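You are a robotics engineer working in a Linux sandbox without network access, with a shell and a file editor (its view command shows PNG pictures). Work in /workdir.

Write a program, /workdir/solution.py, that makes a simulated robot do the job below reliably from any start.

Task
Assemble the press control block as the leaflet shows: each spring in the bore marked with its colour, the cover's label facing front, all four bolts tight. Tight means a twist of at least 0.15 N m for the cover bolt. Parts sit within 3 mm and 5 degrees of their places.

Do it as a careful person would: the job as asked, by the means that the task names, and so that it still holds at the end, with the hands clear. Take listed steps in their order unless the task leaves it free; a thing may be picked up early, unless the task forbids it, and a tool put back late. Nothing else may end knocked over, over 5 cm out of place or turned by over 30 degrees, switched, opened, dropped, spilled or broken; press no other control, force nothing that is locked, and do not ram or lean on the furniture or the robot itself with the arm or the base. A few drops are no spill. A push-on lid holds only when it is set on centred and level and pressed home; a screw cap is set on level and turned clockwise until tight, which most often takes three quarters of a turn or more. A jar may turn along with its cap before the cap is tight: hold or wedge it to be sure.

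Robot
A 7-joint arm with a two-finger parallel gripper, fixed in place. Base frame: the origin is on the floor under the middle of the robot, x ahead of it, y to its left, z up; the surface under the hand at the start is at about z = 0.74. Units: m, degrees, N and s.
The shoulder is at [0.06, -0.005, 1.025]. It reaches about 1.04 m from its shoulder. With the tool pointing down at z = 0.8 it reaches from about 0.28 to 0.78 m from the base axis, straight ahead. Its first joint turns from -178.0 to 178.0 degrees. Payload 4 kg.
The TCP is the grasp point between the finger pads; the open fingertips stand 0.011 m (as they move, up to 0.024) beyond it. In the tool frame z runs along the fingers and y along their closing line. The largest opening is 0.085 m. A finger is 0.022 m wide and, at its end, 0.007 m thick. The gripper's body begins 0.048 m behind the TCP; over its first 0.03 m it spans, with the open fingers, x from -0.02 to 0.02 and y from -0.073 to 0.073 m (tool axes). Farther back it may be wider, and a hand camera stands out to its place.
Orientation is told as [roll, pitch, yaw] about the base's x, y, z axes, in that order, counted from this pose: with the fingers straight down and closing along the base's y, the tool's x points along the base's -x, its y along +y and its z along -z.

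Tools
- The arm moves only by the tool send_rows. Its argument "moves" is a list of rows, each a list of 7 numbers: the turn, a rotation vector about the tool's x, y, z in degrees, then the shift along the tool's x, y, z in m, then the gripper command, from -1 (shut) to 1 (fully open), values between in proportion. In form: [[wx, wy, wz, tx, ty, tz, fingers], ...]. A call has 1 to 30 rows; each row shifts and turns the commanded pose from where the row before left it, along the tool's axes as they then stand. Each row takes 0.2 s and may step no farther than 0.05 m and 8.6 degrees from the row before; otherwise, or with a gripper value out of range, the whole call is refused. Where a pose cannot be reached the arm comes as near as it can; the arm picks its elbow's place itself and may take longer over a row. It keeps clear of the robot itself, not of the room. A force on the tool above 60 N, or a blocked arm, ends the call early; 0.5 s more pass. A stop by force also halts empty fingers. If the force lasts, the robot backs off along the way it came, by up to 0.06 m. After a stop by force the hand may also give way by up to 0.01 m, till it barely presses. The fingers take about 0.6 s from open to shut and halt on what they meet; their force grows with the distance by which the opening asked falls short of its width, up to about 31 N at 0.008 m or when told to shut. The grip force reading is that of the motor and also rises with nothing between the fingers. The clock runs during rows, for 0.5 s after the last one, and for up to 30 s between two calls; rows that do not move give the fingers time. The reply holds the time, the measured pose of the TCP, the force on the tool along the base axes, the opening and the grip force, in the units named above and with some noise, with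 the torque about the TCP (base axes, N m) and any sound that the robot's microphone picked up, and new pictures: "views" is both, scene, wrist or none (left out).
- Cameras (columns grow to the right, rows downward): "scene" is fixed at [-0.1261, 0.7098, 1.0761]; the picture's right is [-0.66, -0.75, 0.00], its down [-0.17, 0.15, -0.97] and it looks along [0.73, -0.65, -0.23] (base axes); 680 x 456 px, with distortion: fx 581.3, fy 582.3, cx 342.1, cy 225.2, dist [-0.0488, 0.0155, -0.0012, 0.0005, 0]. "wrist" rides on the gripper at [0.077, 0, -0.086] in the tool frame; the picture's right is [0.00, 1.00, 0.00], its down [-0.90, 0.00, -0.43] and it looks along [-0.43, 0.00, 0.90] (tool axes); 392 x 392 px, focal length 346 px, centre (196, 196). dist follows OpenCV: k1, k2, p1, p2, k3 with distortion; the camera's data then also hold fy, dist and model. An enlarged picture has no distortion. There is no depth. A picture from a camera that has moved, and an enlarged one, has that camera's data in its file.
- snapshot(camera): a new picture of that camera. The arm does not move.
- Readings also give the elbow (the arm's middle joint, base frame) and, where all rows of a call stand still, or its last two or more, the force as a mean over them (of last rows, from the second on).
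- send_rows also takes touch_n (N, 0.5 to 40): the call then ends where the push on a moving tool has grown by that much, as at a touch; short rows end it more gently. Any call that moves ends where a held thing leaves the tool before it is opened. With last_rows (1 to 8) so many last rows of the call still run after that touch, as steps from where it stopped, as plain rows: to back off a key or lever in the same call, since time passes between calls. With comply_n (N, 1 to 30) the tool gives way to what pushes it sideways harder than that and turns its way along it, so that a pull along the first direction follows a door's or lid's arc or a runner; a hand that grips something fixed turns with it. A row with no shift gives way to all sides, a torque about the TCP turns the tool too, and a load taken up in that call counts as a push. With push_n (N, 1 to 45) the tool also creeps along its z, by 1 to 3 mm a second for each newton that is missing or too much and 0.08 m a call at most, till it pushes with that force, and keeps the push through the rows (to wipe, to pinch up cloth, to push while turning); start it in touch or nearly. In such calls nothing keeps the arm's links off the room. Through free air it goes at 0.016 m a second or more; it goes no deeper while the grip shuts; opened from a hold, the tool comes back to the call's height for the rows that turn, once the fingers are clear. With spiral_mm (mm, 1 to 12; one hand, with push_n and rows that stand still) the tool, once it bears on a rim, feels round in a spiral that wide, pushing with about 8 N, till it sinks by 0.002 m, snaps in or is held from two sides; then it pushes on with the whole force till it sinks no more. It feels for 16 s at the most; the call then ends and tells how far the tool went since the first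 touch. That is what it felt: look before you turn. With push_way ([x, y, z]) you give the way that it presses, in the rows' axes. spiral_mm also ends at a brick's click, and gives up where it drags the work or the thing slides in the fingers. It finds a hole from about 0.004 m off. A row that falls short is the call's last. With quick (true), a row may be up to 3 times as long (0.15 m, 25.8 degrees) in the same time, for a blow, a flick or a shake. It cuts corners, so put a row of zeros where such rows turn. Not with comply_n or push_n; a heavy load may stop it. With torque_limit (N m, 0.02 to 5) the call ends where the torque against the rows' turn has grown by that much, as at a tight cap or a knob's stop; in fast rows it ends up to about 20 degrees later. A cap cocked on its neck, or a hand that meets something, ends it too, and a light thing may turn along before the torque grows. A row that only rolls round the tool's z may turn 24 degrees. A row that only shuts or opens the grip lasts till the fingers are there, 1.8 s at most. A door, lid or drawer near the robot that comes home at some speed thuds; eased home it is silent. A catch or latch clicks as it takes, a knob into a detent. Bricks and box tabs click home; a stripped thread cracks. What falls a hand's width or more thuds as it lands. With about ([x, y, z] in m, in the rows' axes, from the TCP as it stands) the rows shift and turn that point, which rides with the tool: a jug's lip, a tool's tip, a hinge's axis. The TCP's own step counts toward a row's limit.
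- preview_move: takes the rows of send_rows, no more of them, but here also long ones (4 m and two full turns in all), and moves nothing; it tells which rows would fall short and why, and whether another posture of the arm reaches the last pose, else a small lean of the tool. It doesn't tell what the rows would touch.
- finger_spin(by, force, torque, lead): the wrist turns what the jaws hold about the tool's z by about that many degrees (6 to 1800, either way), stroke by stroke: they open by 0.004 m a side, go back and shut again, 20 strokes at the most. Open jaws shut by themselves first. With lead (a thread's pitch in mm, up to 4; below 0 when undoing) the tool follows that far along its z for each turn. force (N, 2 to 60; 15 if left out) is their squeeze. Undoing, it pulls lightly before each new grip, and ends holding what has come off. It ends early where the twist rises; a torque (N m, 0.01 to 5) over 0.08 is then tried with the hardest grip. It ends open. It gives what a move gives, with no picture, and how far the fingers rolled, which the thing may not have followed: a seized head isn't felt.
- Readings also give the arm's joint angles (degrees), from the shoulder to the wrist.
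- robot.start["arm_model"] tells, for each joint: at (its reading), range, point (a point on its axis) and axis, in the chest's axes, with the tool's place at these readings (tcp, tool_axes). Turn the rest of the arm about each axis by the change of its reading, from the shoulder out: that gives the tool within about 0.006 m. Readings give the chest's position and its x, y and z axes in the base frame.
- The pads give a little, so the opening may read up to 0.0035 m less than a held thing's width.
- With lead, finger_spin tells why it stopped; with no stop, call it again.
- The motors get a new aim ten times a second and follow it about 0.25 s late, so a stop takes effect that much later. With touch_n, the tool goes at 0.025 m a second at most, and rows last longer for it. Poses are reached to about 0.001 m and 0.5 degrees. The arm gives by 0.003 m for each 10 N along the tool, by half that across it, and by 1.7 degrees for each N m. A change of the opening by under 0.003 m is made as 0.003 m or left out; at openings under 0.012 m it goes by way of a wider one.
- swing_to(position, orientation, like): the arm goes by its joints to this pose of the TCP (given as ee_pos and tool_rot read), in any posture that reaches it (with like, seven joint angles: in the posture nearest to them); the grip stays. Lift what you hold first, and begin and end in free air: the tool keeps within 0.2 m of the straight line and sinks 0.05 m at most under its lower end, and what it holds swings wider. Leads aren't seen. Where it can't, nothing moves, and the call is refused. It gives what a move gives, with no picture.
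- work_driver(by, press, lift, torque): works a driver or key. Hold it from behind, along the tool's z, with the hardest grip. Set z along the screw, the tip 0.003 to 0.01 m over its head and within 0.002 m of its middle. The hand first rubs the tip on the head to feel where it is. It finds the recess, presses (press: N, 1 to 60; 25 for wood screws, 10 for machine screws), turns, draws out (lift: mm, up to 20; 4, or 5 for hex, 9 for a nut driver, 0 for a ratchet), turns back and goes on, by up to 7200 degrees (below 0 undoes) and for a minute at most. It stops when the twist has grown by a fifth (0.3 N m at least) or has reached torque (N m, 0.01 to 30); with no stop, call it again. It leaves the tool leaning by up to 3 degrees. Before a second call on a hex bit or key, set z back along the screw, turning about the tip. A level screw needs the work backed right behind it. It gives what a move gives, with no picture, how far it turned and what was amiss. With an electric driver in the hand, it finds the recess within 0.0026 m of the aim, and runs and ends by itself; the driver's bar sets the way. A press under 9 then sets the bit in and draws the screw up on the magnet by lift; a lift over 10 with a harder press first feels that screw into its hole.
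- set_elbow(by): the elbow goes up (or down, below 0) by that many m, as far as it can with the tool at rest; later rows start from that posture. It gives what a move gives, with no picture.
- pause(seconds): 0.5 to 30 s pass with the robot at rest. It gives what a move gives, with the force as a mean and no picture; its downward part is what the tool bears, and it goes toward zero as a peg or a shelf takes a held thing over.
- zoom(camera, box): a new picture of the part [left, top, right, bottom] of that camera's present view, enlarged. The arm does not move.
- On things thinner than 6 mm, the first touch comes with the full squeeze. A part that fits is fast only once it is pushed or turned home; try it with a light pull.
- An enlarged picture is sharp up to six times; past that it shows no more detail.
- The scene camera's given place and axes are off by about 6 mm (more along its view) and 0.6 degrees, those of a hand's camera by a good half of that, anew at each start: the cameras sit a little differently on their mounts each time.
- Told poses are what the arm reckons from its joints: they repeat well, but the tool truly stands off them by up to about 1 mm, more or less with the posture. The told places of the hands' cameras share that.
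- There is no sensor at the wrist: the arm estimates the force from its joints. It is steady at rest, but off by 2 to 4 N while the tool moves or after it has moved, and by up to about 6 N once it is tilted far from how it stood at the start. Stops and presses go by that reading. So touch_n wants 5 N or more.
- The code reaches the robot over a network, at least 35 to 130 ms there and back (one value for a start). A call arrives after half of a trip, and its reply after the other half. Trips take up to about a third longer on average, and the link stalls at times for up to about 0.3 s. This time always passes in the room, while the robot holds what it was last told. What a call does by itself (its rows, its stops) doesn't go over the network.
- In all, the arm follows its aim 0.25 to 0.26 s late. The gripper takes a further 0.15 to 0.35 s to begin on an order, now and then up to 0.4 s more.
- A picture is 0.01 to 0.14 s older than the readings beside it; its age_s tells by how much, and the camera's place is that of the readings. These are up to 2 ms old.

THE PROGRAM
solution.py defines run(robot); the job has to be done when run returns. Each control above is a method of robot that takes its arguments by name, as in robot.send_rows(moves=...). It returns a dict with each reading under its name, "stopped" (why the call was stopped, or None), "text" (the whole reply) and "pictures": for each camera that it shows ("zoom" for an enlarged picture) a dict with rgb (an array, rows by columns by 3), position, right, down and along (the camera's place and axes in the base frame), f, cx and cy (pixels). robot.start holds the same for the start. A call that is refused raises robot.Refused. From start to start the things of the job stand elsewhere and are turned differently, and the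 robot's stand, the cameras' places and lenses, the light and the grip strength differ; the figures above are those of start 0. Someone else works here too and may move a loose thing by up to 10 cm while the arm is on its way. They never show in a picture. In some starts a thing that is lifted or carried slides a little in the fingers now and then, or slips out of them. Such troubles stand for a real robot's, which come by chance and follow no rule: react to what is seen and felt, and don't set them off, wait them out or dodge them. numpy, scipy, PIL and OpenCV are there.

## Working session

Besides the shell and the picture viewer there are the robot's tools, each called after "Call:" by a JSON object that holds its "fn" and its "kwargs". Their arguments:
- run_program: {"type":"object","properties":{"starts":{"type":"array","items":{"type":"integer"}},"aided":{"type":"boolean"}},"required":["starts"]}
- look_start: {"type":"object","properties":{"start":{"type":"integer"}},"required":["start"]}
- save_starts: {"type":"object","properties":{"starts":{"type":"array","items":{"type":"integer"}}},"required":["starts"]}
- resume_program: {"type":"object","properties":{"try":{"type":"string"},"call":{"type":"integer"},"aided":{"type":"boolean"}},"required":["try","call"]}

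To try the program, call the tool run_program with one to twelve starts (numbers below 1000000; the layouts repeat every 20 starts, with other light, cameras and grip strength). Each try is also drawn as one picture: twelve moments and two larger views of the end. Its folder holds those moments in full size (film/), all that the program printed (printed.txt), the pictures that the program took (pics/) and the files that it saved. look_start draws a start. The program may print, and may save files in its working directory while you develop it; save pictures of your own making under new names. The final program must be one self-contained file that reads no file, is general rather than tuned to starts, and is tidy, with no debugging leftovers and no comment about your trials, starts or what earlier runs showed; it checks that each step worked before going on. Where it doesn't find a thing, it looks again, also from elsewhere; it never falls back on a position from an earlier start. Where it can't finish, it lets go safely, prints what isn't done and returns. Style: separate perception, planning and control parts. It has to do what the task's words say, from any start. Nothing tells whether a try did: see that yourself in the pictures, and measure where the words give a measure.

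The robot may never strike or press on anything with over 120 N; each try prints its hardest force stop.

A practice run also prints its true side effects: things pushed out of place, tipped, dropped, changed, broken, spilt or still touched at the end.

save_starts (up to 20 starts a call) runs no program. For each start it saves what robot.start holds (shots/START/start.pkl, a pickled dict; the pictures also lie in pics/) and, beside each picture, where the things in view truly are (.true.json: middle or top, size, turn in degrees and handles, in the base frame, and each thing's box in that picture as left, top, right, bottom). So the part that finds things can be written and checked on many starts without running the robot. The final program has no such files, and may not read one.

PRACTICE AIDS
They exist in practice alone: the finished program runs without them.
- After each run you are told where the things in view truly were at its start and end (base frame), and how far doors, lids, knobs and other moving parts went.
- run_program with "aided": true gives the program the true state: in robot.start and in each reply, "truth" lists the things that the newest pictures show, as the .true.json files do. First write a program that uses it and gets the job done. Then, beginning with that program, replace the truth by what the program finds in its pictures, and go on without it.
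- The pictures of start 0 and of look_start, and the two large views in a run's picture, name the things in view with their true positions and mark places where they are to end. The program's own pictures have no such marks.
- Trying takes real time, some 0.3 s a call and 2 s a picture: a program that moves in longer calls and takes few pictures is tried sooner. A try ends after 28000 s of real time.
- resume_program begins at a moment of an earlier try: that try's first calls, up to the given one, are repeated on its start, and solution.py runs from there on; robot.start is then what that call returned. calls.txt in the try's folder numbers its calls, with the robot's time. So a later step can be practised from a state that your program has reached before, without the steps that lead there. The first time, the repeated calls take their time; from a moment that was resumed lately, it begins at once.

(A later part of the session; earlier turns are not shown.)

Call:
{"fn": "run_program", "kwargs": {"starts": [15,8,1,19], "aided": true}}

```text
start 15: the program ran to its end; ended at 569 s after 380 calls; force stops 0; side effects: none; picture: runs/022_start15/film.png
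truly, at the start (base frame, m): valve cage middle [0.673, 0.487, 0.767], turned -133.0 degrees; hollow poppet middle [0.345, 0.26, 0.767], turned 147.0 degrees; green poppet spring middle [0.549, 0.336, 0.759], turned -58.0 degrees; valve cage middle [0.463, 0.059, 0.767], turned -35.0 degrees; hollow poppet middle [0.424, 0.349, 0.767], turned 30.0 degrees; red poppet spring middle [0.605, 0.427, 0.766], turned -90.0 degrees; valve cage middle [0.463, 0.243, 0.767], turned -127.0 degrees; hollow poppet middle [0.687, 0.185, 0.767], turned 52.0 degrees; blue poppet spring middle [0.605, 0.381, 0.766], turned -90.0 degrees; dowel pin middle [0.718, -0.249, 0.755], turned 56.0 degrees; dowel pin middle [0.574, -0.37, 0.755], turned 5.0 degrees; brass orifice middle [0.674, -0.003, 0.752], turned -152.0 degrees; blue control cover middle [0.419, -0.076, 0.756], turned -99.0 degrees; cover bolt middle [0.625, -0.16, 0.771], turned -90.0 degrees; cover bolt middle [0.625, -0.202, 0.771], turned -90.0 degrees; cover bolt middle [0.625, -0.244, 0.771], turned -90.0 degrees
truly, at the end (base frame, m): valve cage middle [0.673, 0.487, 0.767], turned -133.0 degrees; hollow poppet middle [0.345, 0.26, 0.767], turned 147.0 degrees; green poppet spring middle [0.549, 0.336, 0.759], turned -58.0 degrees; valve cage middle [0.463, 0.059, 0.767], turned -35.0 degrees; hollow poppet middle [0.444, 0.423, 0.767], turned -142.0 degrees; red poppet spring middle [0.491, 0.4, 0.759], turned -62.0 degrees; valve cage middle [0.355, 0.193, 0.755], turned 171.0 degrees; hollow poppet middle [0.687, 0.185, 0.767], turned 52.0 degrees; blue poppet spring middle [0.605, 0.381, 0.766], turned -90.0 degrees; dowel pin middle [0.718, -0.249, 0.755], turned 56.0 degrees; dowel pin middle [0.489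, -0.368, 0.755], turned -148.0 degrees; brass orifice middle [0.395, 0.134, 0.752], turned -175.0 degrees; blue control cover middle [0.419, -0.076, 0.756], turned -99.0 degrees; cover bolt middle [0.437, -0.248, 0.745], turned -69.0 degrees; cover bolt middle [0.625, -0.202, 0.771], turned -90.0 degrees; cover bolt middle [0.625, -0.244, 0.771], turned -90.0 degrees
sim 568 real 746 pics 78

start 8: the program ran to its end; ended at 432 s after 273 calls; force stops 0; side effects: none; picture: runs/022_start8/film.png
truly, at the start (base frame, m): valve cage middle [0.387, 0.285, 0.767], turned 139.0 degrees; hollow poppet middle [0.464, 0.42, 0.767], turned -42.0 degrees; green poppet spring middle [0.605, 0.335, 0.766], turned -90.0 degrees; valve cage middle [0.742, 0.383, 0.767], turned 144.0 degrees; hollow poppet middle [0.743, 0.452, 0.767], turned 40.0 degrees; red poppet spring middle [0.605, 0.427, 0.766], turned -90.0 degrees; valve cage middle [0.481, 0.24, 0.767], turned 133.0 degrees; hollow poppet middle [0.378, 0.419, 0.767], turned -22.0 degrees; blue poppet spring middle [0.605, 0.381, 0.766], turned -90.0 degrees; dowel pin middle [0.6, 0.009, 0.755], turned -46.0 degrees; dowel pin middle [0.474, -0.027, 0.755], turned 169.0 degrees; brass orifice middle [0.488, -0.082, 0.752], turned -172.0 degrees; blue control cover middle [0.559, -0.113, 0.756], turned -83.0 degrees; cover bolt middle [0.625, -0.16, 0.771], turned -90.0 degrees; cover bolt middle [0.625, -0.202, 0.771], turned -90.0 degrees; cover bolt middle [0.625, -0.244, 0.771], turned -90.0 degrees
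truly, at the end (base frame, m): valve cage middle [0.387, 0.285, 0.767], turned 139.0 degrees; hollow poppet middle [0.464, 0.42, 0.767], turned -42.0 degrees; green poppet spring middle [0.605, 0.335, 0.766], turned -90.0 degrees; valve cage middle [0.742, 0.383, 0.767], turned 144.0 degrees; hollow poppet middle [0.743, 0.452, 0.767], turned 40.0 degrees; red poppet spring middle [0.516, 0.374, 0.759], turned -75.0 degrees; valve cage middle [0.446, 0.157, 0.767], turned 135.0 degrees; hollow poppet middle [0.446, 0.375, 0.767], turned -113.0 degrees; blue poppet spring middle [0.605, 0.381, 0.766], turned -90.0 degrees; dowel pin middle [0.6, 0.009, 0.755], turned -46.0 degrees; dowel pin middle [0.474, -0.027, 0.755], turned 169.0 degrees; brass orifice middle [0.417, -0.129, 0.752], turned 175.0 degrees; blue control cover middle [0.559, -0.113, 0.756], turned -83.0 degrees; cover bolt middle [0.45, -0.18, 0.745], turned -87.0 degrees; cover bolt middle [0.625, -0.202, 0.771], turned -90.0 degrees; cover bolt middle [0.625, -0.244, 0.771], turned -90.0 degrees
sim 432 real 590 pics 64

start 1: the program ran to its end; ended at 479 s after 313 calls; force stops 0; side effects: none; picture: runs/022_start1/film.png
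truly, at the start (base frame, m): valve cage middle [0.397, 0.27, 0.767], turned 119.0 degrees; hollow poppet middle [0.44, 0.363, 0.767], turned 18.0 degrees; green poppet spring middle [0.659, 0.174, 0.759], turned -38.0 degrees; valve cage middle [0.469, 0.131, 0.767], turned 98.0 degrees; hollow poppet middle [0.493, 0.377, 0.767], turned -101.0 degrees; red poppet spring middle [0.605, 0.327, 0.766], turned -90.0 degrees; valve cage middle [0.537, 0.235, 0.767], turned -142.0 degrees; hollow poppet middle [0.84, 0.381, 0.767], turned -127.0 degrees; blue poppet spring middle [0.605, 0.281, 0.766], turned -90.0 degrees; dowel pin middle [0.458, -0.204, 0.755], turned 56.0 degrees; dowel pin middle [0.585, -0.078, 0.755], turned -1.0 degrees; brass orifice middle [0.558, -0.424, 0.752], turned 96.0 degrees; blue control cover middle [0.553, -0.216, 0.756], turned -82.0 degrees; cover bolt middle [0.625, -0.26, 0.771], turned -90.0 degrees; cover bolt middle [0.625, -0.302, 0.771], turned -90.0 degrees; cover bolt middle [0.625, -0.344, 0.771], turned -90.0 degrees
truly, at the end (base frame, m): valve cage middle [0.397, 0.27, 0.767], turned 119.0 degrees; hollow poppet middle [0.44, 0.363, 0.767], turned 18.0 degrees; green poppet spring middle [0.659, 0.174, 0.759], turned -38.0 degrees; valve cage middle [0.469, 0.131, 0.767], turned 98.0 degrees; hollow poppet middle [0.469, 0.464, 0.767], turned -30.0 degrees; red poppet spring middle [0.605, 0.327, 0.766], turned -90.0 degrees; valve cage middle [0.397, 0.175, 0.767], turned -34.0 degrees; hollow poppet middle [0.84, 0.381, 0.767], turned -127.0 degrees; blue poppet spring middle [0.605, 0.281, 0.766], turned -90.0 degrees; dowel pin middle [0.458, -0.204, 0.755], turned 56.0 degrees; dowel pin middle [0.442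, -0.088, 0.755], turned 90.0 degrees; brass orifice middle [0.558, -0.424, 0.752], turned 96.0 degrees; blue control cover middle [0.553, -0.216, 0.756], turned -82.0 degrees; cover bolt middle [0.441, -0.259, 0.766], turned -130.0 degrees; cover bolt middle [0.625, -0.302, 0.771], turned -90.0 degrees; cover bolt middle [0.625, -0.344, 0.771], turned -90.0 degrees
sim 479 real 658 pics 72

start 19: the program ran to its end; ended at 543 s after 359 calls; force stops 0; side effects: none; picture: runs/022_start19/film.png
truly, at the start (base frame, m): valve cage middle [0.271, 0.507, 0.767], turned -36.0 degrees; hollow poppet middle [0.159, 0.54, 0.767], turned 130.0 degrees; green poppet spring middle [0.398, 0.579, 0.759], turned 37.0 degrees; valve cage middle [0.181, 0.651, 0.767], turned 171.0 degrees; hollow poppet middle [0.253, 0.387, 0.767], turned -72.0 degrees; red poppet spring middle [0.267, 0.659, 0.766], turned -45.0 degrees; valve cage middle [0.155, 0.447, 0.767], turned -126.0 degrees; hollow poppet middle [0.315, 0.757, 0.767], turned 134.0 degrees; blue poppet spring middle [0.3, 0.626, 0.766], turned -45.0 degrees; dowel pin middle [0.728, 0.139, 0.755], turned -133.0 degrees; dowel pin middle [0.744, 0.311, 0.755], turned -14.0 degrees; brass orifice middle [0.566, 0.181, 0.752], turned 168.0 degrees; blue control cover middle [0.42, 0.259, 0.756], turned -16.0 degrees; cover bolt middle [0.697, 0.258, 0.771], turned -45.0 degrees; cover bolt middle [0.726, 0.228, 0.771], turned -45.0 degrees; cover bolt middle [0.756, 0.199, 0.771], turned -45.0 degrees
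truly, at the end (base frame, m): 
sim 543 real 717 pics 85
```

```bash
cd /workdir; f=$(ls -d runs/022_start15); grep -v -E "stock|standing" $f/trace.txt | cut -c1-220 | head -70
```

```text
70 p24 EXAM poppet views=3.0 near=[423.51, 350.52, 794.02] mid=[423.32, 350.72, 767.02] tilt=0.0 az=0.0 TRUE [0.424, 0.349, 0.767] tilt=0 yaw=30.0
70 p24 laying lean=-20.0 roll=13.69 down=70.0 to=[412.33, 420.22, 760.08] 
82 p24 took width=18.2 short=0.0 
92 p24 set down short=0.0 
94 p24 expect [0.421 0.424 0.749] 90 -155
104 p27 silhouette poppet score=0.53 
104 p27 EXAM poppet views=3.0 near=[420.63, 424.02, 749.02] mid=[422.36, 420.95, 749.02] tilt=90.0 az=25.04 TRUE [0.422, 0.421, 0.749] tilt=90 yaw=-65.0
104 p27 laying lean=-20.0 roll=24.87 down=70.0 to=[426.99, 416.57, 770.08] 
118 p27 took width=17.2 short=0.0 
127 p27 set down short=0.0 
129 p27 expect [0.445 0.424 0.767] 180 166
139 p30 silhouette poppet score=0.45 
139 p30 EXAM poppet views=3.0 near=[444.63, 423.98, 767.02] mid=[444.47, 424.53, 775.94] tilt=179.25 az=-64.37 TRUE [0.444, 0.423, 0.767] tilt=180 yaw=-142.0
150 p33 EXAM cage views=3.0 near=[463.83, 243.95, 794.02] mid=[463.64, 244.76, 767.02] tilt=0.0 az=0.0 TRUE [0.463, 0.243, 0.767] tilt=0 yaw=-127.0
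150 p33 laying lean=-20.0 roll=1.2 down=70.0 to=[394.65, 176.17, 766.18] 
162 p33 took width=31.4 short=0.0 
171 p33 set down short=0.0 
172 p33 expect [0.396 0.184 0.756] 90 -101
179 p33 short goal=[0.36, 0.19, 0.88] h=168.7 l=25.4 at=[0.39, 0.18, 0.87] q=[-48.3, 58.0, -39.6, 145.0, 68.2, -34.4, 27.4] 
179 p33 trouble the arm falls short of its pose
196 p36 EXAM dowel views=3.0 near=[575.32, -368.23, 770.02] mid=[575.6, -368.55, 755.02] tilt=0.0 az=0.0 TRUE [0.574, -0.37, 0.755] tilt=0 yaw=5.0
196 p36 laying lean=-25.0 roll=64.25 down=65.0 to=[481.79, -359.96, 761.06] 
209 p36 took width=9.9 short=0.0 
218 p36 set down short=0.0 
220 p36 expect [ 0.491 -0.368  0.745] 90 140
229 p39 silhouette dowel score=0.67 
229 p39 EXAM dowel views=3.0 near=[491.32, -368.09, 745.02] mid=[489.85, -370.22, 748.83] tilt=70.36 az=-41.92 TRUE [0.489, -0.371, 0.745] tilt=90 yaw=-130.0
238 p42 silhouette dowel score=0.69 
238 p42 EXAM dowel views=3.0 near=[491.32, -368.09, 745.02] mid=[490.29, -369.8, 745.02] tilt=90.0 az=139.56 TRUE [0.489, -0.371, 0.745] tilt=90 yaw=-130.0
238 p42 righting lean=-20.0 roll=0.23 width=10.0 down=70.0 to=[469.81, -362.14, 762.15] 
248 p42 took width=9.6 short=0.0 
259 p42 set down short=0.0 
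270 p45 EXAM dowel views=3.0 near=[491.32, -368.09, 755.02] mid=[490.86, -367.22, 755.02] tilt=0.0 az=0.0 TRUE [0.489, -0.368, 0.755] tilt=180 yaw=-148.0
279 p48 silhouette bolt score=0.61 
279 p48 EXAM bolt views=3.0 near=[625.17, -158.32, 798.02] mid=[624.64, -157.54, 766.52] tilt=0.0 az=0.0 TRUE [0.625, -0.16, 0.771] tilt=0 yaw=-90.0
279 p48 laying lean=-20.0 roll=14.08 down=66.82 to=[409.2, -258.58, 761.6] 
293 p48 took width=12.9 short=0.0 
303 p48 set down short=0.0 
306 p48 expect [ 0.444 -0.248  0.745] 87 -163
312 p48 short goal=[0.43, -0.22, 0.87] h=107.11 l=25.4 at=[0.42, -0.25, 0.84] q=[-106.9, 87.1, -84.4, 144.9, -39.1, -53.9, 112.5] 
312 p48 trouble the arm falls short of its pose
327 p51 silhouette orifice score=0.65 
327 p51 EXAM orifice views=3.0 near=[673.43, -0.89, 764.02] mid=[674.75, -1.63, 760.85] tilt=0.84 az=6.6 TRUE [0.674, -0.003, 0.752] tilt=0 yaw=-152.0
327 p51 laying lean=-20.0 roll=58.72 down=69.16 to=[407.89, 142.73, 760.57] 
338 p51 took width=11.9 short=0.0 
348 p51 set down short=9.38 
350 p51 expect [0.42  0.136 0.746] 89 150
359 p54 silhouette orifice score=0.81 
359 p54 EXAM orifice views=3.0 near=[420.15, 136.02, 746.27] mid=[422.12, 126.81, 747.23] tilt=79.25 az=149.81 TRUE [0.422, 0.125, 0.746] tilt=90 yaw=-119.0
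367 p57 silhouette orifice score=0.81 
367 p57 EXAM orifice views=3.0 near=[420.15, 136.02, 746.27] mid=[422.36, 126.68, 747.62] tilt=76.89 az=149.9 TRUE [0.422, 0.125, 0.746] tilt=90 yaw=-119.0
367 p57 righting lean=65.0 roll=50.8 width=12.0 down=-11.89 to=[406.24, 140.15, 767.21] 
377 p57 took width=11.6 short=0.0 
386 p57 set down short=0.0 
396 p60 silhouette orifice score=0.46 
396 p60 EXAM orifice views=3.0 near=[396.15, 136.06, 752.02] mid=[395.59, 137.12, 752.28] tilt=11.87 az=-15.73 TRUE [0.396, 0.135, 0.752] tilt=0 yaw=-147.0
396 p60 righting lean=0.0 roll=37.41 width=12.0 down=11.87 to=[398.47, 134.83, 767.22] 
405 p60 took width=11.6 short=0.0 
412 p60 set down short=0.0 
424 p63 silhouette orifice score=0.48 
424 p63 EXAM orifice views=3.0 near=[396.15, 136.06, 752.02] mid=[398.19, 134.76, 752.33] tilt=10.66 az=-20.41 TRUE [0.399, 0.133, 0.752] tilt=0 yaw=-159.0
424 p63 righting lean=0.0 roll=41.37 width=12.0 down=10.66 to=[400.23, 133.9, 767.31] 
435 p63 took width=11.6 short=0.0 
443 p63 set down short=0.79 
455 p66 silhouette orifice score=0.46 
455 p66 EXAM orifice views=3.0 near=[396.15, 136.06, 752.02] mid=[399.83, 133.57, 759.33] tilt=2.31 az=-140.93 TRUE [0.399, 0.132, 0.752] tilt=0 yaw=-166.0
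455 p66 righting lean=0.0 roll=8.34 width=12.0 down=2.31 to=[401.08, 138.53, 768.6] 
464 p66 took width=11.6 short=0.0 
471 p66 set down short=6.5 
484 p69 silhouette red spring score=0.74 
```

```bash
cd /workdir && ls -la . src dev && wc -l src/*.py
```

```text
.:
total 140
drwxr-xr-x  8 agent agent   4096 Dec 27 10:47 .
drwxr-xr-x 22 root  root    4096 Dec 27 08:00 ..
drwxr-xr-x  3 agent agent   4096 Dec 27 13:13 dev
drwxr-xr-x  2 agent agent   4096 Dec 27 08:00 pics
drwxr-xr-x 61 agent agent   4096 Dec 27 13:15 runs
drwxr-xr-x 22 agent agent   4096 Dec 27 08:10 shots
-rw-r--r--  1 agent agent 106003 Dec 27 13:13 solution.py
drwxr-xr-x  2 agent agent   4096 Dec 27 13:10 src
drwxr-xr-x  3 agent agent   4096 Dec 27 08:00 start0
-rw-r--r--  1 agent agent      0 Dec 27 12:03 trace.txt

dev:
total 23852
drwxr-xr-x 3 agent agent    4096 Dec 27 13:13 .
drwxr-xr-x 8 agent agent    4096 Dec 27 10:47 ..
-rw-r--r-- 1 agent agent   47882 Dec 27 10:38 benches.pkl
-rw-r--r-- 1 agent agent     251 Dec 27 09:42 build.py
-rw-r--r-- 1 agent agent    2672 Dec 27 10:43 check_close.py
-rw-r--r-- 1 agent agent    1970 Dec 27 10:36 check_plan.py
-rw-r--r-- 1 agent agent    1818 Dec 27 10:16 check_survey.py
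-rw-r--r-- 1 agent agent     952 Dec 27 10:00 data.py
-rw-r--r-- 1 agent agent    1429 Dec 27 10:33 dbg1.py
-rw-r--r-- 1 agent agent    1587 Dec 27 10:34 dbg2.py
-rw-r--r-- 1 agent agent    1057 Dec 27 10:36 dbg3.py
-rw-r--r-- 1 agent agent    1106 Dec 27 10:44 dbg4.py
-rw-r--r-- 1 agent agent    1038 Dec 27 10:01 fuse.py
-rw-r--r-- 1 agent agent    2474 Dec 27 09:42 geo1.py
-rw-r--r-- 1 agent agent    1296 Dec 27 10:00 h_collect.py
-rw-r--r-- 1 agent agent    3519 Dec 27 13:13 h_debug.py
-rw-r--r-- 1 agent agent    2664 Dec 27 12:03 h_drop.py
-rw-r--r-- 1 agent agent    1700 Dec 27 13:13 h_lay.py
-rw-r--r-- 1 agent agent    1563 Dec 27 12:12 h_stats.py
-rw-r--r-- 1 agent agent  100780 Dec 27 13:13 main.py
-rw-r--r-- 1 agent agent 6468128 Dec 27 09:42 rect.npy
-rw-r--r-- 1 agent agent    1246 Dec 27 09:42 rings.py
-rw-r--r-- 1 agent agent     308 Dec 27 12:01 runlib.py
-rw-r--r-- 1 agent agent    1332 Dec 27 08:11 sheet.py
-rw-r--r-- 1 agent agent 2894403 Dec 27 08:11 sheet0.png
-rw-r--r-- 1 agent agent 2977327 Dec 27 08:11 sheet1.png
-rw-r--r-- 1 agent agent 2916329 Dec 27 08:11 sheet2.png
-rw-r--r-- 1 agent agent  996272 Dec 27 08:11 sheet3.png
-rw-r--r-- 1 agent agent 4085472 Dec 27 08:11 sheetw.png
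drwxr-xr-x 2 agent agent    4096 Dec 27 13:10 src_v1
-rw-r--r-- 1 agent agent      41 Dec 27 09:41 survey_x.py
-rw-r--r-- 1 agent agent  951994 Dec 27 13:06 t.png
-rw-r--r-- 1 agent agent 2060707 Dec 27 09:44 t2.png
-rw-r--r-- 1 agent agent  796693 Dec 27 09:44 t_rings.png
-rw-r--r-- 1 agent agent     507 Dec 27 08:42 tiles.py
-rw-r--r-- 1 agent agent    6373 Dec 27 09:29 xlib.py

src:
total 128
drwxr-xr-x 2 agent agent  4096 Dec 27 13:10 .
drwxr-xr-x 8 agent agent  4096 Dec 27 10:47 ..
-rw-r--r-- 1 agent agent 11691 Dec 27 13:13 a_model.py
-rw-r--r-- 1 agent agent 10696 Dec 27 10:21 b_view.py
-rw-r--r-- 1 agent agent  4100 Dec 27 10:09 c_block.py
-rw-r--r-- 1 agent agent 12832 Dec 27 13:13 d_survey.py
-rw-r--r-- 1 agent agent  5126 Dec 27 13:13 e_close.py
-rw-r--r-- 1 agent agent  6891 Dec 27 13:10 e_stray.py
-rw-r--r-- 1 agent agent  3500 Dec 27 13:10 f_reach.py
-rw-r--r-- 1 agent agent 18252 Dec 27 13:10 g_plan.py
-rw-r--r-- 1 agent agent  7182 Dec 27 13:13 h_arm.py
-rw-r--r-- 1 agent agent 20510 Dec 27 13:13 i_job.py
   316 src/a_model.py
   244 src/b_view.py
    96 src/c_block.py
   265 src/d_survey.py
   103 src/e_close.py
   140 src/e_stray.py
    78 src/f_reach.py
   383 src/g_plan.py
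   157 src/h_arm.py
   442 src/i_job.py
  2224 total
```

```bash
cd /workdir && cat src/a_model.py src/b_view.py
```

```text
"""Assemble the press control block: cages, poppets, springs, orifice, dowels, cover and bolts.

The file has five sections: the parts' drawings, perception, planning, control and the job.
Lengths are in metres and angles in degrees; positions are in the robot's base frame.
"""
from contextlib import suppress
from dataclasses import dataclass, field, replace
from functools import cached_property, lru_cache
from itertools import permutations, product

import cv2
import numpy as np
from scipy.optimize import least_squares
from scipy.spatial.transform import Rotation

# ======================================================================================
# The parts' drawings
# ======================================================================================

MM = 0.001
UP = np.array([0.0, 0.0, 1.0])
NOMINAL_TABLE = 0.74

# The block's frame lies in the middle of its top: x from its front to its back, y to the left.
BLOCK_SIZE = np.array([84, 200, 56]) * MM
BORE_PITCH = 56 * MM
BORE_RADIUS = 15.7 * MM
MARK_X = -34.5 * MM
MARK_RADIUS = 6.5 * MM
ORIFICE_HOLE = (16 * MM, -28 * MM)
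DOWEL_HOLES = ((16 * MM, 28 * MM), (-16 * MM, -28 * MM))
BOLT_HOLES = tuple((x * MM, y * MM) for x, y in ((18, 82), (-18, -82), (-18, 82), (18, -82)))
COLOURS = ("green", "red", "blue")

# The cover's frame is laid like the block's, so its label faces along -x.
COVER_SIZE = np.array([56, 184, 32]) * MM
COVER_HOLE_RADIUS = 4.5 * MM

RACK_SIZES = np.array([(37, 281, 18.5), (31, 297, 24.5)]) * MM
KEY_HEIGHT, KEY_STAND_SIZE = 84 * MM, np.array([37, 41, 34]) * MM
LEAFLET_WIDTH, LEAFLET_HEIGHT, LEAFLET_DEPTH, LEAFLET_TILT = 0.42, 0.27, 0.2, 26.0


@dataclass(frozen=True)
class Kind:
    """A round part. Its sizes are given in millimetres and kept in metres."""
    name: str
    radius: float
    length: float
    foot_radius: float
    rings: tuple        # the edges on its top, as (radius, height)
    grip_depth: float   # how far the fingers reach down from its top
    mouth: float        # where its hole begins, over the block's top
    seated: float       # where its top ends, over the block's top
    look: str           # the paint or shade by which it is found
    raised: float = 0   # how far a rack lifts it off the table

    def __post_init__(self):
        for size in ("radius", "length", "foot_radius", "grip_depth", "mouth", "seated", "raised"):
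            object.__setattr__(self, size, getattr(self, size) * MM)
        object.__setattr__(self, "rings", tuple((r * MM, z * MM) for r, z in self.rings))

    @property
    def ends_alike(self):
        return self.name not in ("cage", "poppet", "bolt")

    @property
    def lying_tilt(self):
        """Its angle from upright when it lies on a level top."""
        return 90 - np.degrees(np.arctan2(self.radius - self.foot_radius, self.length - self.grip_depth))

    def radius_at(self, depth):
        return np.where(depth < self.grip_depth, self.radius, self.foot_radius)


CAGE = Kind("cage", 15.5, 54, 15.5, ((15, 0), (10.1, 0), (9.1, -1)), 16, 0, 10, "grey")
POPPET = Kind("poppet", 9, 54, 9, ((9, -0.5), (8.5, 0), (7.1, 0), (6.3, -0.8)), 16, 10, 18, "grey")
SPRINGS = {colour: Kind(f"{colour} spring", 6, 38, 6, ((5.7, -1), (3.6, -1)), 13, 18, 26, colour, 7)
           for colour in COLOURS}
ORIFICE = Kind("orifice", 6, 24, 6, ((5, 0), (6, -1), (1.2, 0)), 9, 0, 12, "brass")
DOWEL = Kind("dowel", 5, 30, 5, ((4, 0), (5, -1)), 11, 0, 14, "grey")
BOLT = Kind("bolt", 6.5, 53, 4, ((6.4, -0.6), (3.6, 0)), 8, 32, 40, "dark", 5)
BOLT_THREAD = 5 * MM
PARTS_LIST = {CAGE: 3, POPPET: 3, **dict.fromkeys(SPRINGS.values(), 1), ORIFICE: 1, DOWEL: 2, BOLT: 4}


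def trace(*words, **values):
    pass


def unit(v):
    return v / np.linalg.norm(v, axis=-1, keepdims=True)


def wrap(angle):
    return (angle + 180.0) % 360.0 - 180.0


def turn_z(angle):
    c, s = np.cos(np.radians(angle)), np.sin(np.radians(angle))
    return np.array([[c, -s, 0.0], [s, c, 0.0], [0.0, 0.0, 1.0]])


def turn_y(angle):
    c, s = np.cos(np.radians(angle)), np.sin(np.radians(angle))
    return np.array([[c, 0.0, s], [0.0, 1.0, 0.0], [-s, 0.0, c]])


def bearing(v):
    return float(np.degrees(np.arctan2(v[1], v[0])))


def flat_distance(p, q):
    return float(np.hypot(p[0] - q[0], p[1] - q[1]))


def box_distance(u, v):
    """The signed distance from a right-angled corner, given those from its two faces."""
    return np.sqrt(np.maximum(u, 0) ** 2 + np.maximum(v, 0) ** 2) + np.minimum(np.maximum(u, v), 0)


@dataclass
class Frame:
    """A level frame: its origin and its turn about the vertical."""
    origin: np.ndarray
    yaw: float

    def point(self, x, y, z=0.0):
        return self.origin + turn_z(self.yaw) @ (x, y, z)

    def local(self, points):
        return (points - self.origin) @ turn_z(self.yaw)


@dataclass
class Prism:
    """An upright box with rounded sides; its frame lies in the middle of its top."""
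    frame: Frame
    half: tuple = (0.0, 0.0)
    radius: float = 0.0

    def beside(self, points):
        """How far the points are from its footprint; below zero inside."""
        local = np.abs(self.frame.local(points))
        return box_distance(local[..., 0] - self.half[0], local[..., 1] - self.half[1]) - self.radius

    def distance(self, points):
        return box_distance(self.beside(points), points[..., 2] - self.frame.origin[2])

    def corners(self, floor, margin=0.0):
        x, y = np.add(self.half, self.radius + margin)
        return np.array([self.frame.point(*corner) for corner in
                         product((-x, x), (-y, y), (floor - self.frame.origin[2], margin))])


@dataclass
class Leaflet:
    """The leaning leaflet; its frame lies in the middle of its foot, with x to its back."""
    frame: Frame

    def distance(self, points):
        x, y, z = np.moveaxis(self.frame.local(points), -1, 0)
        tilt = np.radians(LEAFLET_TILT)
        return np.max([z * np.sin(tilt) - x * np.cos(tilt), np.abs(y) - LEAFLET_WIDTH / 2,
                       z - LEAFLET_HEIGHT, x - LEAFLET_DEPTH], axis=0) - 5 * MM

    @property
    def footprint(self):
        return Prism(replace(self.frame, origin=self.frame.point(LEAFLET_DEPTH, 0)),
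                     (LEAFLET_DEPTH, LEAFLET_WIDTH / 2))

    def corners(self, floor, margin=0.0):
        half = LEAFLET_WIDTH / 2 + 0.012
        outline = ((-margin, floor - self.frame.origin[2]), (LEAFLET_DEPTH, 0),
                   (LEAFLET_HEIGHT * np.tan(np.radians(LEAFLET_TILT)), LEAFLET_HEIGHT + 0.01))
        return np.array([self.frame.point(x, y, z) for x, z in outline for y in (-half, half)])


@dataclass(eq=False)
class Part:
    """A round part: the middle of its top, and its axis from its foot to its top."""
    kind: Kind
    top: np.ndarray
    axis: np.ndarray = field(default_factory=UP.copy)

    @property
    def tilt(self):
        return float(np.degrees(np.arccos(np.clip(self.axis[2], -1, 1))))

    @property
    def middle(self):
        return self.top - self.axis * self.kind.length / 2

    @property
    def lowest(self):
        kind = self.kind
        depths = np.array([0, kind.grip_depth - 1e-6, kind.length])
        return np.min(self.top[2] - depths * self.axis[2] - kind.radius_at(depths) * np.hypot(*self.axis[:2]))

    @property
    def solid(self):
        level, half = np.hypot(*self.axis[:2]), self.kind.length / 2
        rise = half * abs(self.axis[2]) + self.kind.radius * level
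        return Prism(Frame(self.middle + UP * rise, bearing(self.axis)), (half * level, 0), self.kind.radius)

    @property
    def spheres(self):
        """Spheres that fill it, as rows of x, y, z and radius."""
        kind = self.kind
        depths = np.linspace(kind.radius, kind.length - kind.foot_radius, 4)
        return np.c_[self.top - np.outer(depths, self.axis), kind.radius_at(depths)]

    def reversed(self):
        return Part(self.kind, self.top - self.axis * self.kind.length, -self.axis)

    def resting(self, level):
        """The same part, raised or lowered until it touches that level."""
        return replace(self, top=self.top + UP * (level - self.lowest))


def among(part, parts):
    """Whether one of the parts is of the same kind and at the same place."""
    return any(other.kind is part.kind and flat_distance(other.middle, part.middle) < 4 * MM
               for other in parts)


@dataclass(frozen=True)
class Seat:
    """A place for a part: a hole in the block's frame, or the cover's hole over it."""
    kind: Kind
    hole: tuple
    name: str

    def top(self, block):
        """Where the part's top is once it has dropped in; a bolt then rests on its thread."""
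        return block.point(*self.hole, self.kind.seated + BOLT_THREAD * (self.kind is BOLT))

    def hover(self, block):
        """Where the part's top is while the camera checks the hole and the grip."""
        return block.point(*self.hole, (0.066 if self.kind is BOLT else 0.036) + self.kind.length)


def cover_solid(frame):
    return Prism(frame, tuple(COVER_SIZE[:2] / 2))


def standing_box(frame, size, table):
    """A box of that size that stands on the table under the frame."""
    return Prism(Frame(np.r_[frame.origin[:2], table + size[2]], frame.yaw), tuple(size[:2] / 2))


TOOL_DOWN = np.diag([-1.0, 1.0, -1.0])
CAMERA_PLACE = np.array([0.0768, 0.0, -0.086])
CAMERA_ALONG = unit(np.array([-0.4293, 0.0, 0.9031]))
CAMERA_AXES = np.array([(0, 1, 0), np.cross(CAMERA_ALONG, (0, 1, 0)), CAMERA_ALONG]).T
FULL_OPENING = 0.085


def fingertip(opening):
    """How far the fingertips stand beyond the TCP."""
    return float(np.interp(opening, [0, 0.02, 0.04, 0.06, 0.085],
                           [0.024, 0.0235, 0.0215, 0.018, 0.011]))


def finger_boxes(opening):
    """Boxes around the finger on the tool's +y side, as their lowest and highest corners."""
    pad, tip = opening / 2, fingertip(opening)
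    return [((-0.011, pad, tip - 0.016), (0.011, pad + 0.008, tip)),
            ((-0.011, pad, tip - 0.036), (0.011, pad + 0.015, tip - 0.016)),
            ((-0.018, pad, tip - 0.056), (0.018, pad + 0.028, tip - 0.036))]


def finger_corners(opening, margin=1.5 * MM):
    """The corners of the boxes around both fingers and their knuckles, in the tool's frame."""
    knuckle = (-0.018, opening / 2, -0.06), (0.018, 0.075, fingertip(opening) - 0.05)
    return [np.array(list(product(*zip(np.subtract(low, margin), np.add(high, margin))))) * side
            for low, high in [*finger_boxes(opening), knuckle] for side in ((1, 1, 1), (1, -1, 1))]


@dataclass
class Pose:
    """A tool pose with a level closing line. A positive lean lifts the camera over the TCP."""
    place: np.ndarray
    heading: float
    lean: float = 0.0

    @property
    def axes(self):
        return turn_z(self.heading) @ turn_y(self.lean) @ TOOL_DOWN

    def moved(self, by):
        return replace(self, place=self.place + by)

    def at_height(self, z):
        return replace(self, place=np.array([self.place[0], self.place[1], z]))

    def toward(self, other, share):
        return Pose(self.place + share * (other.place - self.place),
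                    self.heading + share * (other.heading - self.heading),
                    self.lean + share * (other.lean - self.lean))


@dataclass
class Grip:
    """How a thing sits in the hand: the lean at which it is upright, and where its top then is
    from the TCP, in level axes turned by the tool's heading."""
    lean: float
    offset: np.ndarray

    def pose(self, top, heading):
        return Pose(top - turn_z(heading) @ self.offset, heading, self.lean)

    def top(self, pose):
        return pose.place + turn_z(pose.heading) @ turn_y(pose.lean - self.lean) @ self.offset


# ======================================================================================
# Perception
# ======================================================================================

# Hues are told against the table's, as the logarithms of red and of blue over green.
GREY = np.array([0.24, 0.09])
PAINTS = {"green": (-0.72, -0.42), "red": (1.46, 0.0), "blue": (-0.26, 0.82), "brass": (0.6, -0.7)}


@dataclass
class Optics:
    """What is learnt about the hand camera: its mount's error and how it shows the table."""
    mount: np.ndarray = field(default_factory=lambda: np.zeros(6))
    table_rgb: np.ndarray = field(default_factory=lambda: np.array([130.0, 160.0, 134.0]))


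def table_colour(view):
    """The table's colour in the view; None if it shows too little of the table."""
    red, green, blue = cv2.split(cv2.GaussianBlur(view.rgb, (0, 0), 2))
    table = (green > 1.06 * red) & (green > 1.04 * blue) & (green > 60)
    return np.median(view.rgb[table], axis=0) if table.mean() > 0.1 else None


class View:
    """A picture of the hand camera, with the error of the camera's mount taken out."""

    def __init__(self, picture, opening, optics):
        self.table_rgb = optics.table_rgb
        self.shades = {}
        self.rgb = picture["rgb"].astype(np.float32)
        self.focal = float(picture["f"])
        self.centre = np.array([picture["cx"], picture["cy"]], float)
        self.opening = opening
        told = np.array([picture["right"], picture["down"], picture["along"]], float).T
        self.told_axes = Rotation.from_matrix(told).as_matrix()
        self.told_place = np.array(picture["position"], float)
        self.tool_axes = self.told_axes @ CAMERA_AXES.T
        self.tool_place = self.told_place - self.tool_axes @ CAMERA_PLACE
        self.set_mount(optics.mount)

    def set_mount(self, mount):
        self.place = self.told_place + self.told_axes @ mount[:3]
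        self.axes = self.told_axes @ Rotation.from_rotvec(mount[3:]).as_matrix()

    def project(self, points):
        seen = (points - self.place) @ self.axes
        return self.centre - 0.5 + self.focal * seen[..., :2] / np.maximum(seen[..., 2:], 1e-3)

    def on_level(self, pixels, z):
        """Where the pixels' rays meet the level plane at height z."""
        slope = (np.asarray(pixels, float) + 0.5 - self.centre) / self.focal
        rays = slope @ self.axes[:, :2].T + self.axes[:, 2]
        return self.place + rays * ((z - self.place[2]) / np.minimum(rays[..., 2:], -1e-3))

    def pixel_size(self, point):
        return float((point - self.place) @ self.axes[:, 2]) / self.focal

    def pick(self, image, pixels):
        """The image's values at the pixels; zero outside of it."""
        flat = pixels.reshape(-1, 2).astype(np.float32)
        count = len(flat)
        grid = np.resize(flat, (count // 1024 + 1, 1024, 2))
        values = cv2.remap(image, grid, None, cv2.INTER_LINEAR, borderValue=0)
        return values.reshape(-1, *image.shape[2:])[:count].reshape(
            *pixels.shape[:-1], *image.shape[2:])

    def sample(self, image, points):
        return self.pick(image, self.project(points))

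    def blot(self, mask, corners):
        """Clear from the mask what a convex body with these corners covers."""
        if np.min((corners - self.place) @ self.axes[:, 2]) > 0.01:
            cv2.fillConvexPoly(mask, cv2.convexHull(self.project(corners).round().astype(np.int32)), 0)

    @cached_property
    def clear(self):
        """One where the fingers don't hide the room."""
        mask = np.ones(self.rgb.shape[:2], np.float32)
        for corners in finger_corners(self.opening):
            self.blot(mask, self.tool_place + corners @ self.tool_axes.T)
        return mask

    @cached_property
    def gradients(self):
        smooth = cv2.GaussianBlur(np.sqrt(self.rgb + 8), (0, 0), 1.1)
        return [cv2.Sobel(smooth, cv2.CV_32F, *order, scale=1 / 8) for order in ((1, 0), (0, 1))]

    def edge_strength(self, pixels, normals):
        """How sharply the picture changes across the normals at the pixels."""
        along_x, along_y = (self.pick(image, pixels) for image in self.gradients)
        across = along_x * normals[..., :1] + along_y * normals[..., 1:]
        beside = along_x * normals[..., 1:] - along_y * normals[..., :1]
        return np.maximum(np.linalg.norm(across, axis=-1) - np.linalg.norm(beside, axis=-1), 0)

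    @cached_property
    def relative(self):
        """Red, green and blue as shares of the table's."""
        return ((cv2.GaussianBlur(self.rgb, (0, 0), 0.6) + 6) / (self.table_rgb + 6)).astype(np.float32)

    @cached_property
    def hue(self):
        return np.log(self.relative[..., ::2] / self.relative[..., 1:2])

    def paint(self, colour):
        way = np.subtract(PAINTS[colour], (0, 0) if colour == "green" else GREY)
        seen = self.hue - (PAINTS[colour] - way)
        share = seen @ way / (way @ way)
        aside = np.abs(seen @ (way[1], -way[0])) / (way @ way)
        return 2.5 * (share - np.maximum(aside - 0.15, 0) - 0.25)

    def shade(self, look):
        """From zero to one: how much each pixel shows of a paint, grey, white, dark or the table."""
        if look not in self.shades:
            if look in PAINTS:
                amount = self.paint(look)
            elif look == "grey":
                amount = 1.5 * self.hue[..., 0] / GREY[0] - 0.25
            elif look == "white":
                amount = np.minimum(self.shade("grey"), 4 * (self.relative[..., 0] - 0.9))
            elif look == "dark":
                amount = np.minimum(2 * self.shade("grey"), 2.5 * (0.85 - self.relative.max(axis=-1)))
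            else:
                amount = np.linalg.norm(self.hue - (-0.02, 0), axis=-1) < 0.14
            self.shades[look] = np.clip(amount, 0, 1).astype(np.float32)
        return self.shades[look]


# ---- Fitting outlines to edges ----

FAINT_EDGE = 0.12


@dataclass
class Outline:
    """Points on a thing's edges and the edges' directions there."""
    points: np.ndarray
    tangents: np.ndarray

    def __add__(self, other):
        return Outline(np.vstack([self.points, other.points]),
                       np.vstack([self.tangents, other.tangents]))

    def placed(self, origin, axes=np.eye(3)):
        return Outline(origin + self.points @ axes.T, self.tangents @ axes.T)

    def only(self, keep):
        return Outline(self.points[keep], self.tangents[keep])

    def seen_in(self, view):
        """The points' pixels and the edges' normals in the picture."""
        pixels = view.project(self.points)
        ahead = unit(view.project(self.points + 0.1 * MM * self.tangents) - pixels + 1e-9)
        return pixels, ahead[:, ::-1] * (1, -1)


def arc(radius, centre=(0, 0, 0), middle=0.0, span=360.0, count=40):
    """A level arc around the bearing `middle`."""
    count = max(4, round(count * span / 360))
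    angles = np.radians(middle + span * ((np.arange(count) + 0.5) / count - 0.5))
    cos, sin, zero = np.cos(angles), np.sin(angles), np.zeros(count)
    return Outline(np.asarray(centre) + radius * np.c_[cos, sin, zero], np.c_[-sin, cos, zero])


def line(start, end, count):
    points = np.linspace(start, end, count + 2)[1:-1]
    return Outline(points, np.tile(unit(np.subtract(end, start)), (count, 1)))


def joined(outlines):
    outlines = list(outlines)
    return sum(outlines[1:], outlines[0])


def edge_score(strength):
    return np.mean(strength / (strength + 2 * FAINT_EDGE), axis=-1)


def shift_scores(view, outline, shifts):
    """How well the outline lies on the picture's edges after each of the shifts."""
    _, normals = outline.seen_in(view)
    return np.concatenate(
        [edge_score(view.edge_strength(view.project(outline.points + some[:, None]), normals))
         for some in np.array_split(shifts, len(shifts) // 1000 + 1)])


def level_shifts(reach, step):
    ticks = np.arange(-reach, reach + step / 2, step)
    x, y = np.meshgrid(ticks, ticks)
    return np.c_[x.ravel(), y.ravel(), np.zeros(x.size)][np.hypot(x, y).ravel() <= reach]


def nearest_edges(view, outline, reach):
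    """For each point: its pixel, its normal, the way to the nearest edge and that edge's weight."""
    pixels, normals = outline.seen_in(view)
    offsets = np.arange(-reach - 0.5, reach + 0.6, 0.5)
    strength = view.edge_strength(pixels[:, None] + offsets[:, None] * normals[:, None],
                                  normals[:, None])
    before, middle, after = strength[:, :-2], strength[:, 1:-1], strength[:, 2:]
    peaks = np.where((middle >= before) & (middle > after), middle, 0)
    peaks = peaks / (peaks + FAINT_EDGE)
    rows = np.arange(len(pixels))
    best = np.argmax(peaks * np.exp(-0.5 * (offsets[1:-1] / reach) ** 2), axis=1)
    a, b, c = before[rows, best], middle[rows, best], after[rows, best]
    fine = np.clip(0.25 * (a - c) / np.minimum(a - 2 * b + c, -1e-6), -0.25, 0.25)
    return pixels, normals, offsets[1:-1][best] + fine, peaks[rows, best]


def share_on_edges(view, outline):
    _, _, offset, weight = nearest_edges(view, outline, 2.5)
    return np.mean((np.abs(offset) < 1.3) & (weight > 0.5))


def fit_outline(views, outline_of, guess, spread):
    """Adjust the parameters of `outline_of` to the edges in the views.

    `spread` tells how far each parameter may be off. Returns the parameters and the share of
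    the outline that lies on edges.
    """
    guess, spread = np.asarray(guess, float), np.asarray(spread, float)
    values = guess
    for reach in (4.0, 2.5, 1.5):
        found = [nearest_edges(view, outline_of(values), reach) for view in views]

        def misfit(scaled):
            points = outline_of(guess + scaled * spread).points
            gaps = [weight * (np.sum((view.project(points) - pixels) * normals, axis=1) - offset)
                    for view, (pixels, normals, offset, weight) in zip(views, found)]
            return np.concatenate(gaps + [0.5 * scaled])

        fit = least_squares(misfit, (values - guess) / spread, loss="cauchy", f_scale=0.25 * reach)
        values = guess + fit.x * spread
    return values, float(np.mean([share_on_edges(view, outline_of(values)) for view in views]))


def locate(view, outline, near, reach):
    """Find an outline that lies level within `reach` of `near`: its place and how well it fits."""
    step = max(1.5 * view.pixel_size(near), reach / 45)
    shifts = level_shifts(reach, step)
    rough = near + shifts[np.argmax(shift_scores(view, outline.placed(near), shifts))]
    shift, share = fit_outline([view], lambda xy: outline.placed(rough + (*xy, 0)),
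                               (0, 0), (MM, MM))
    return rough + (*shift, 0), share
```

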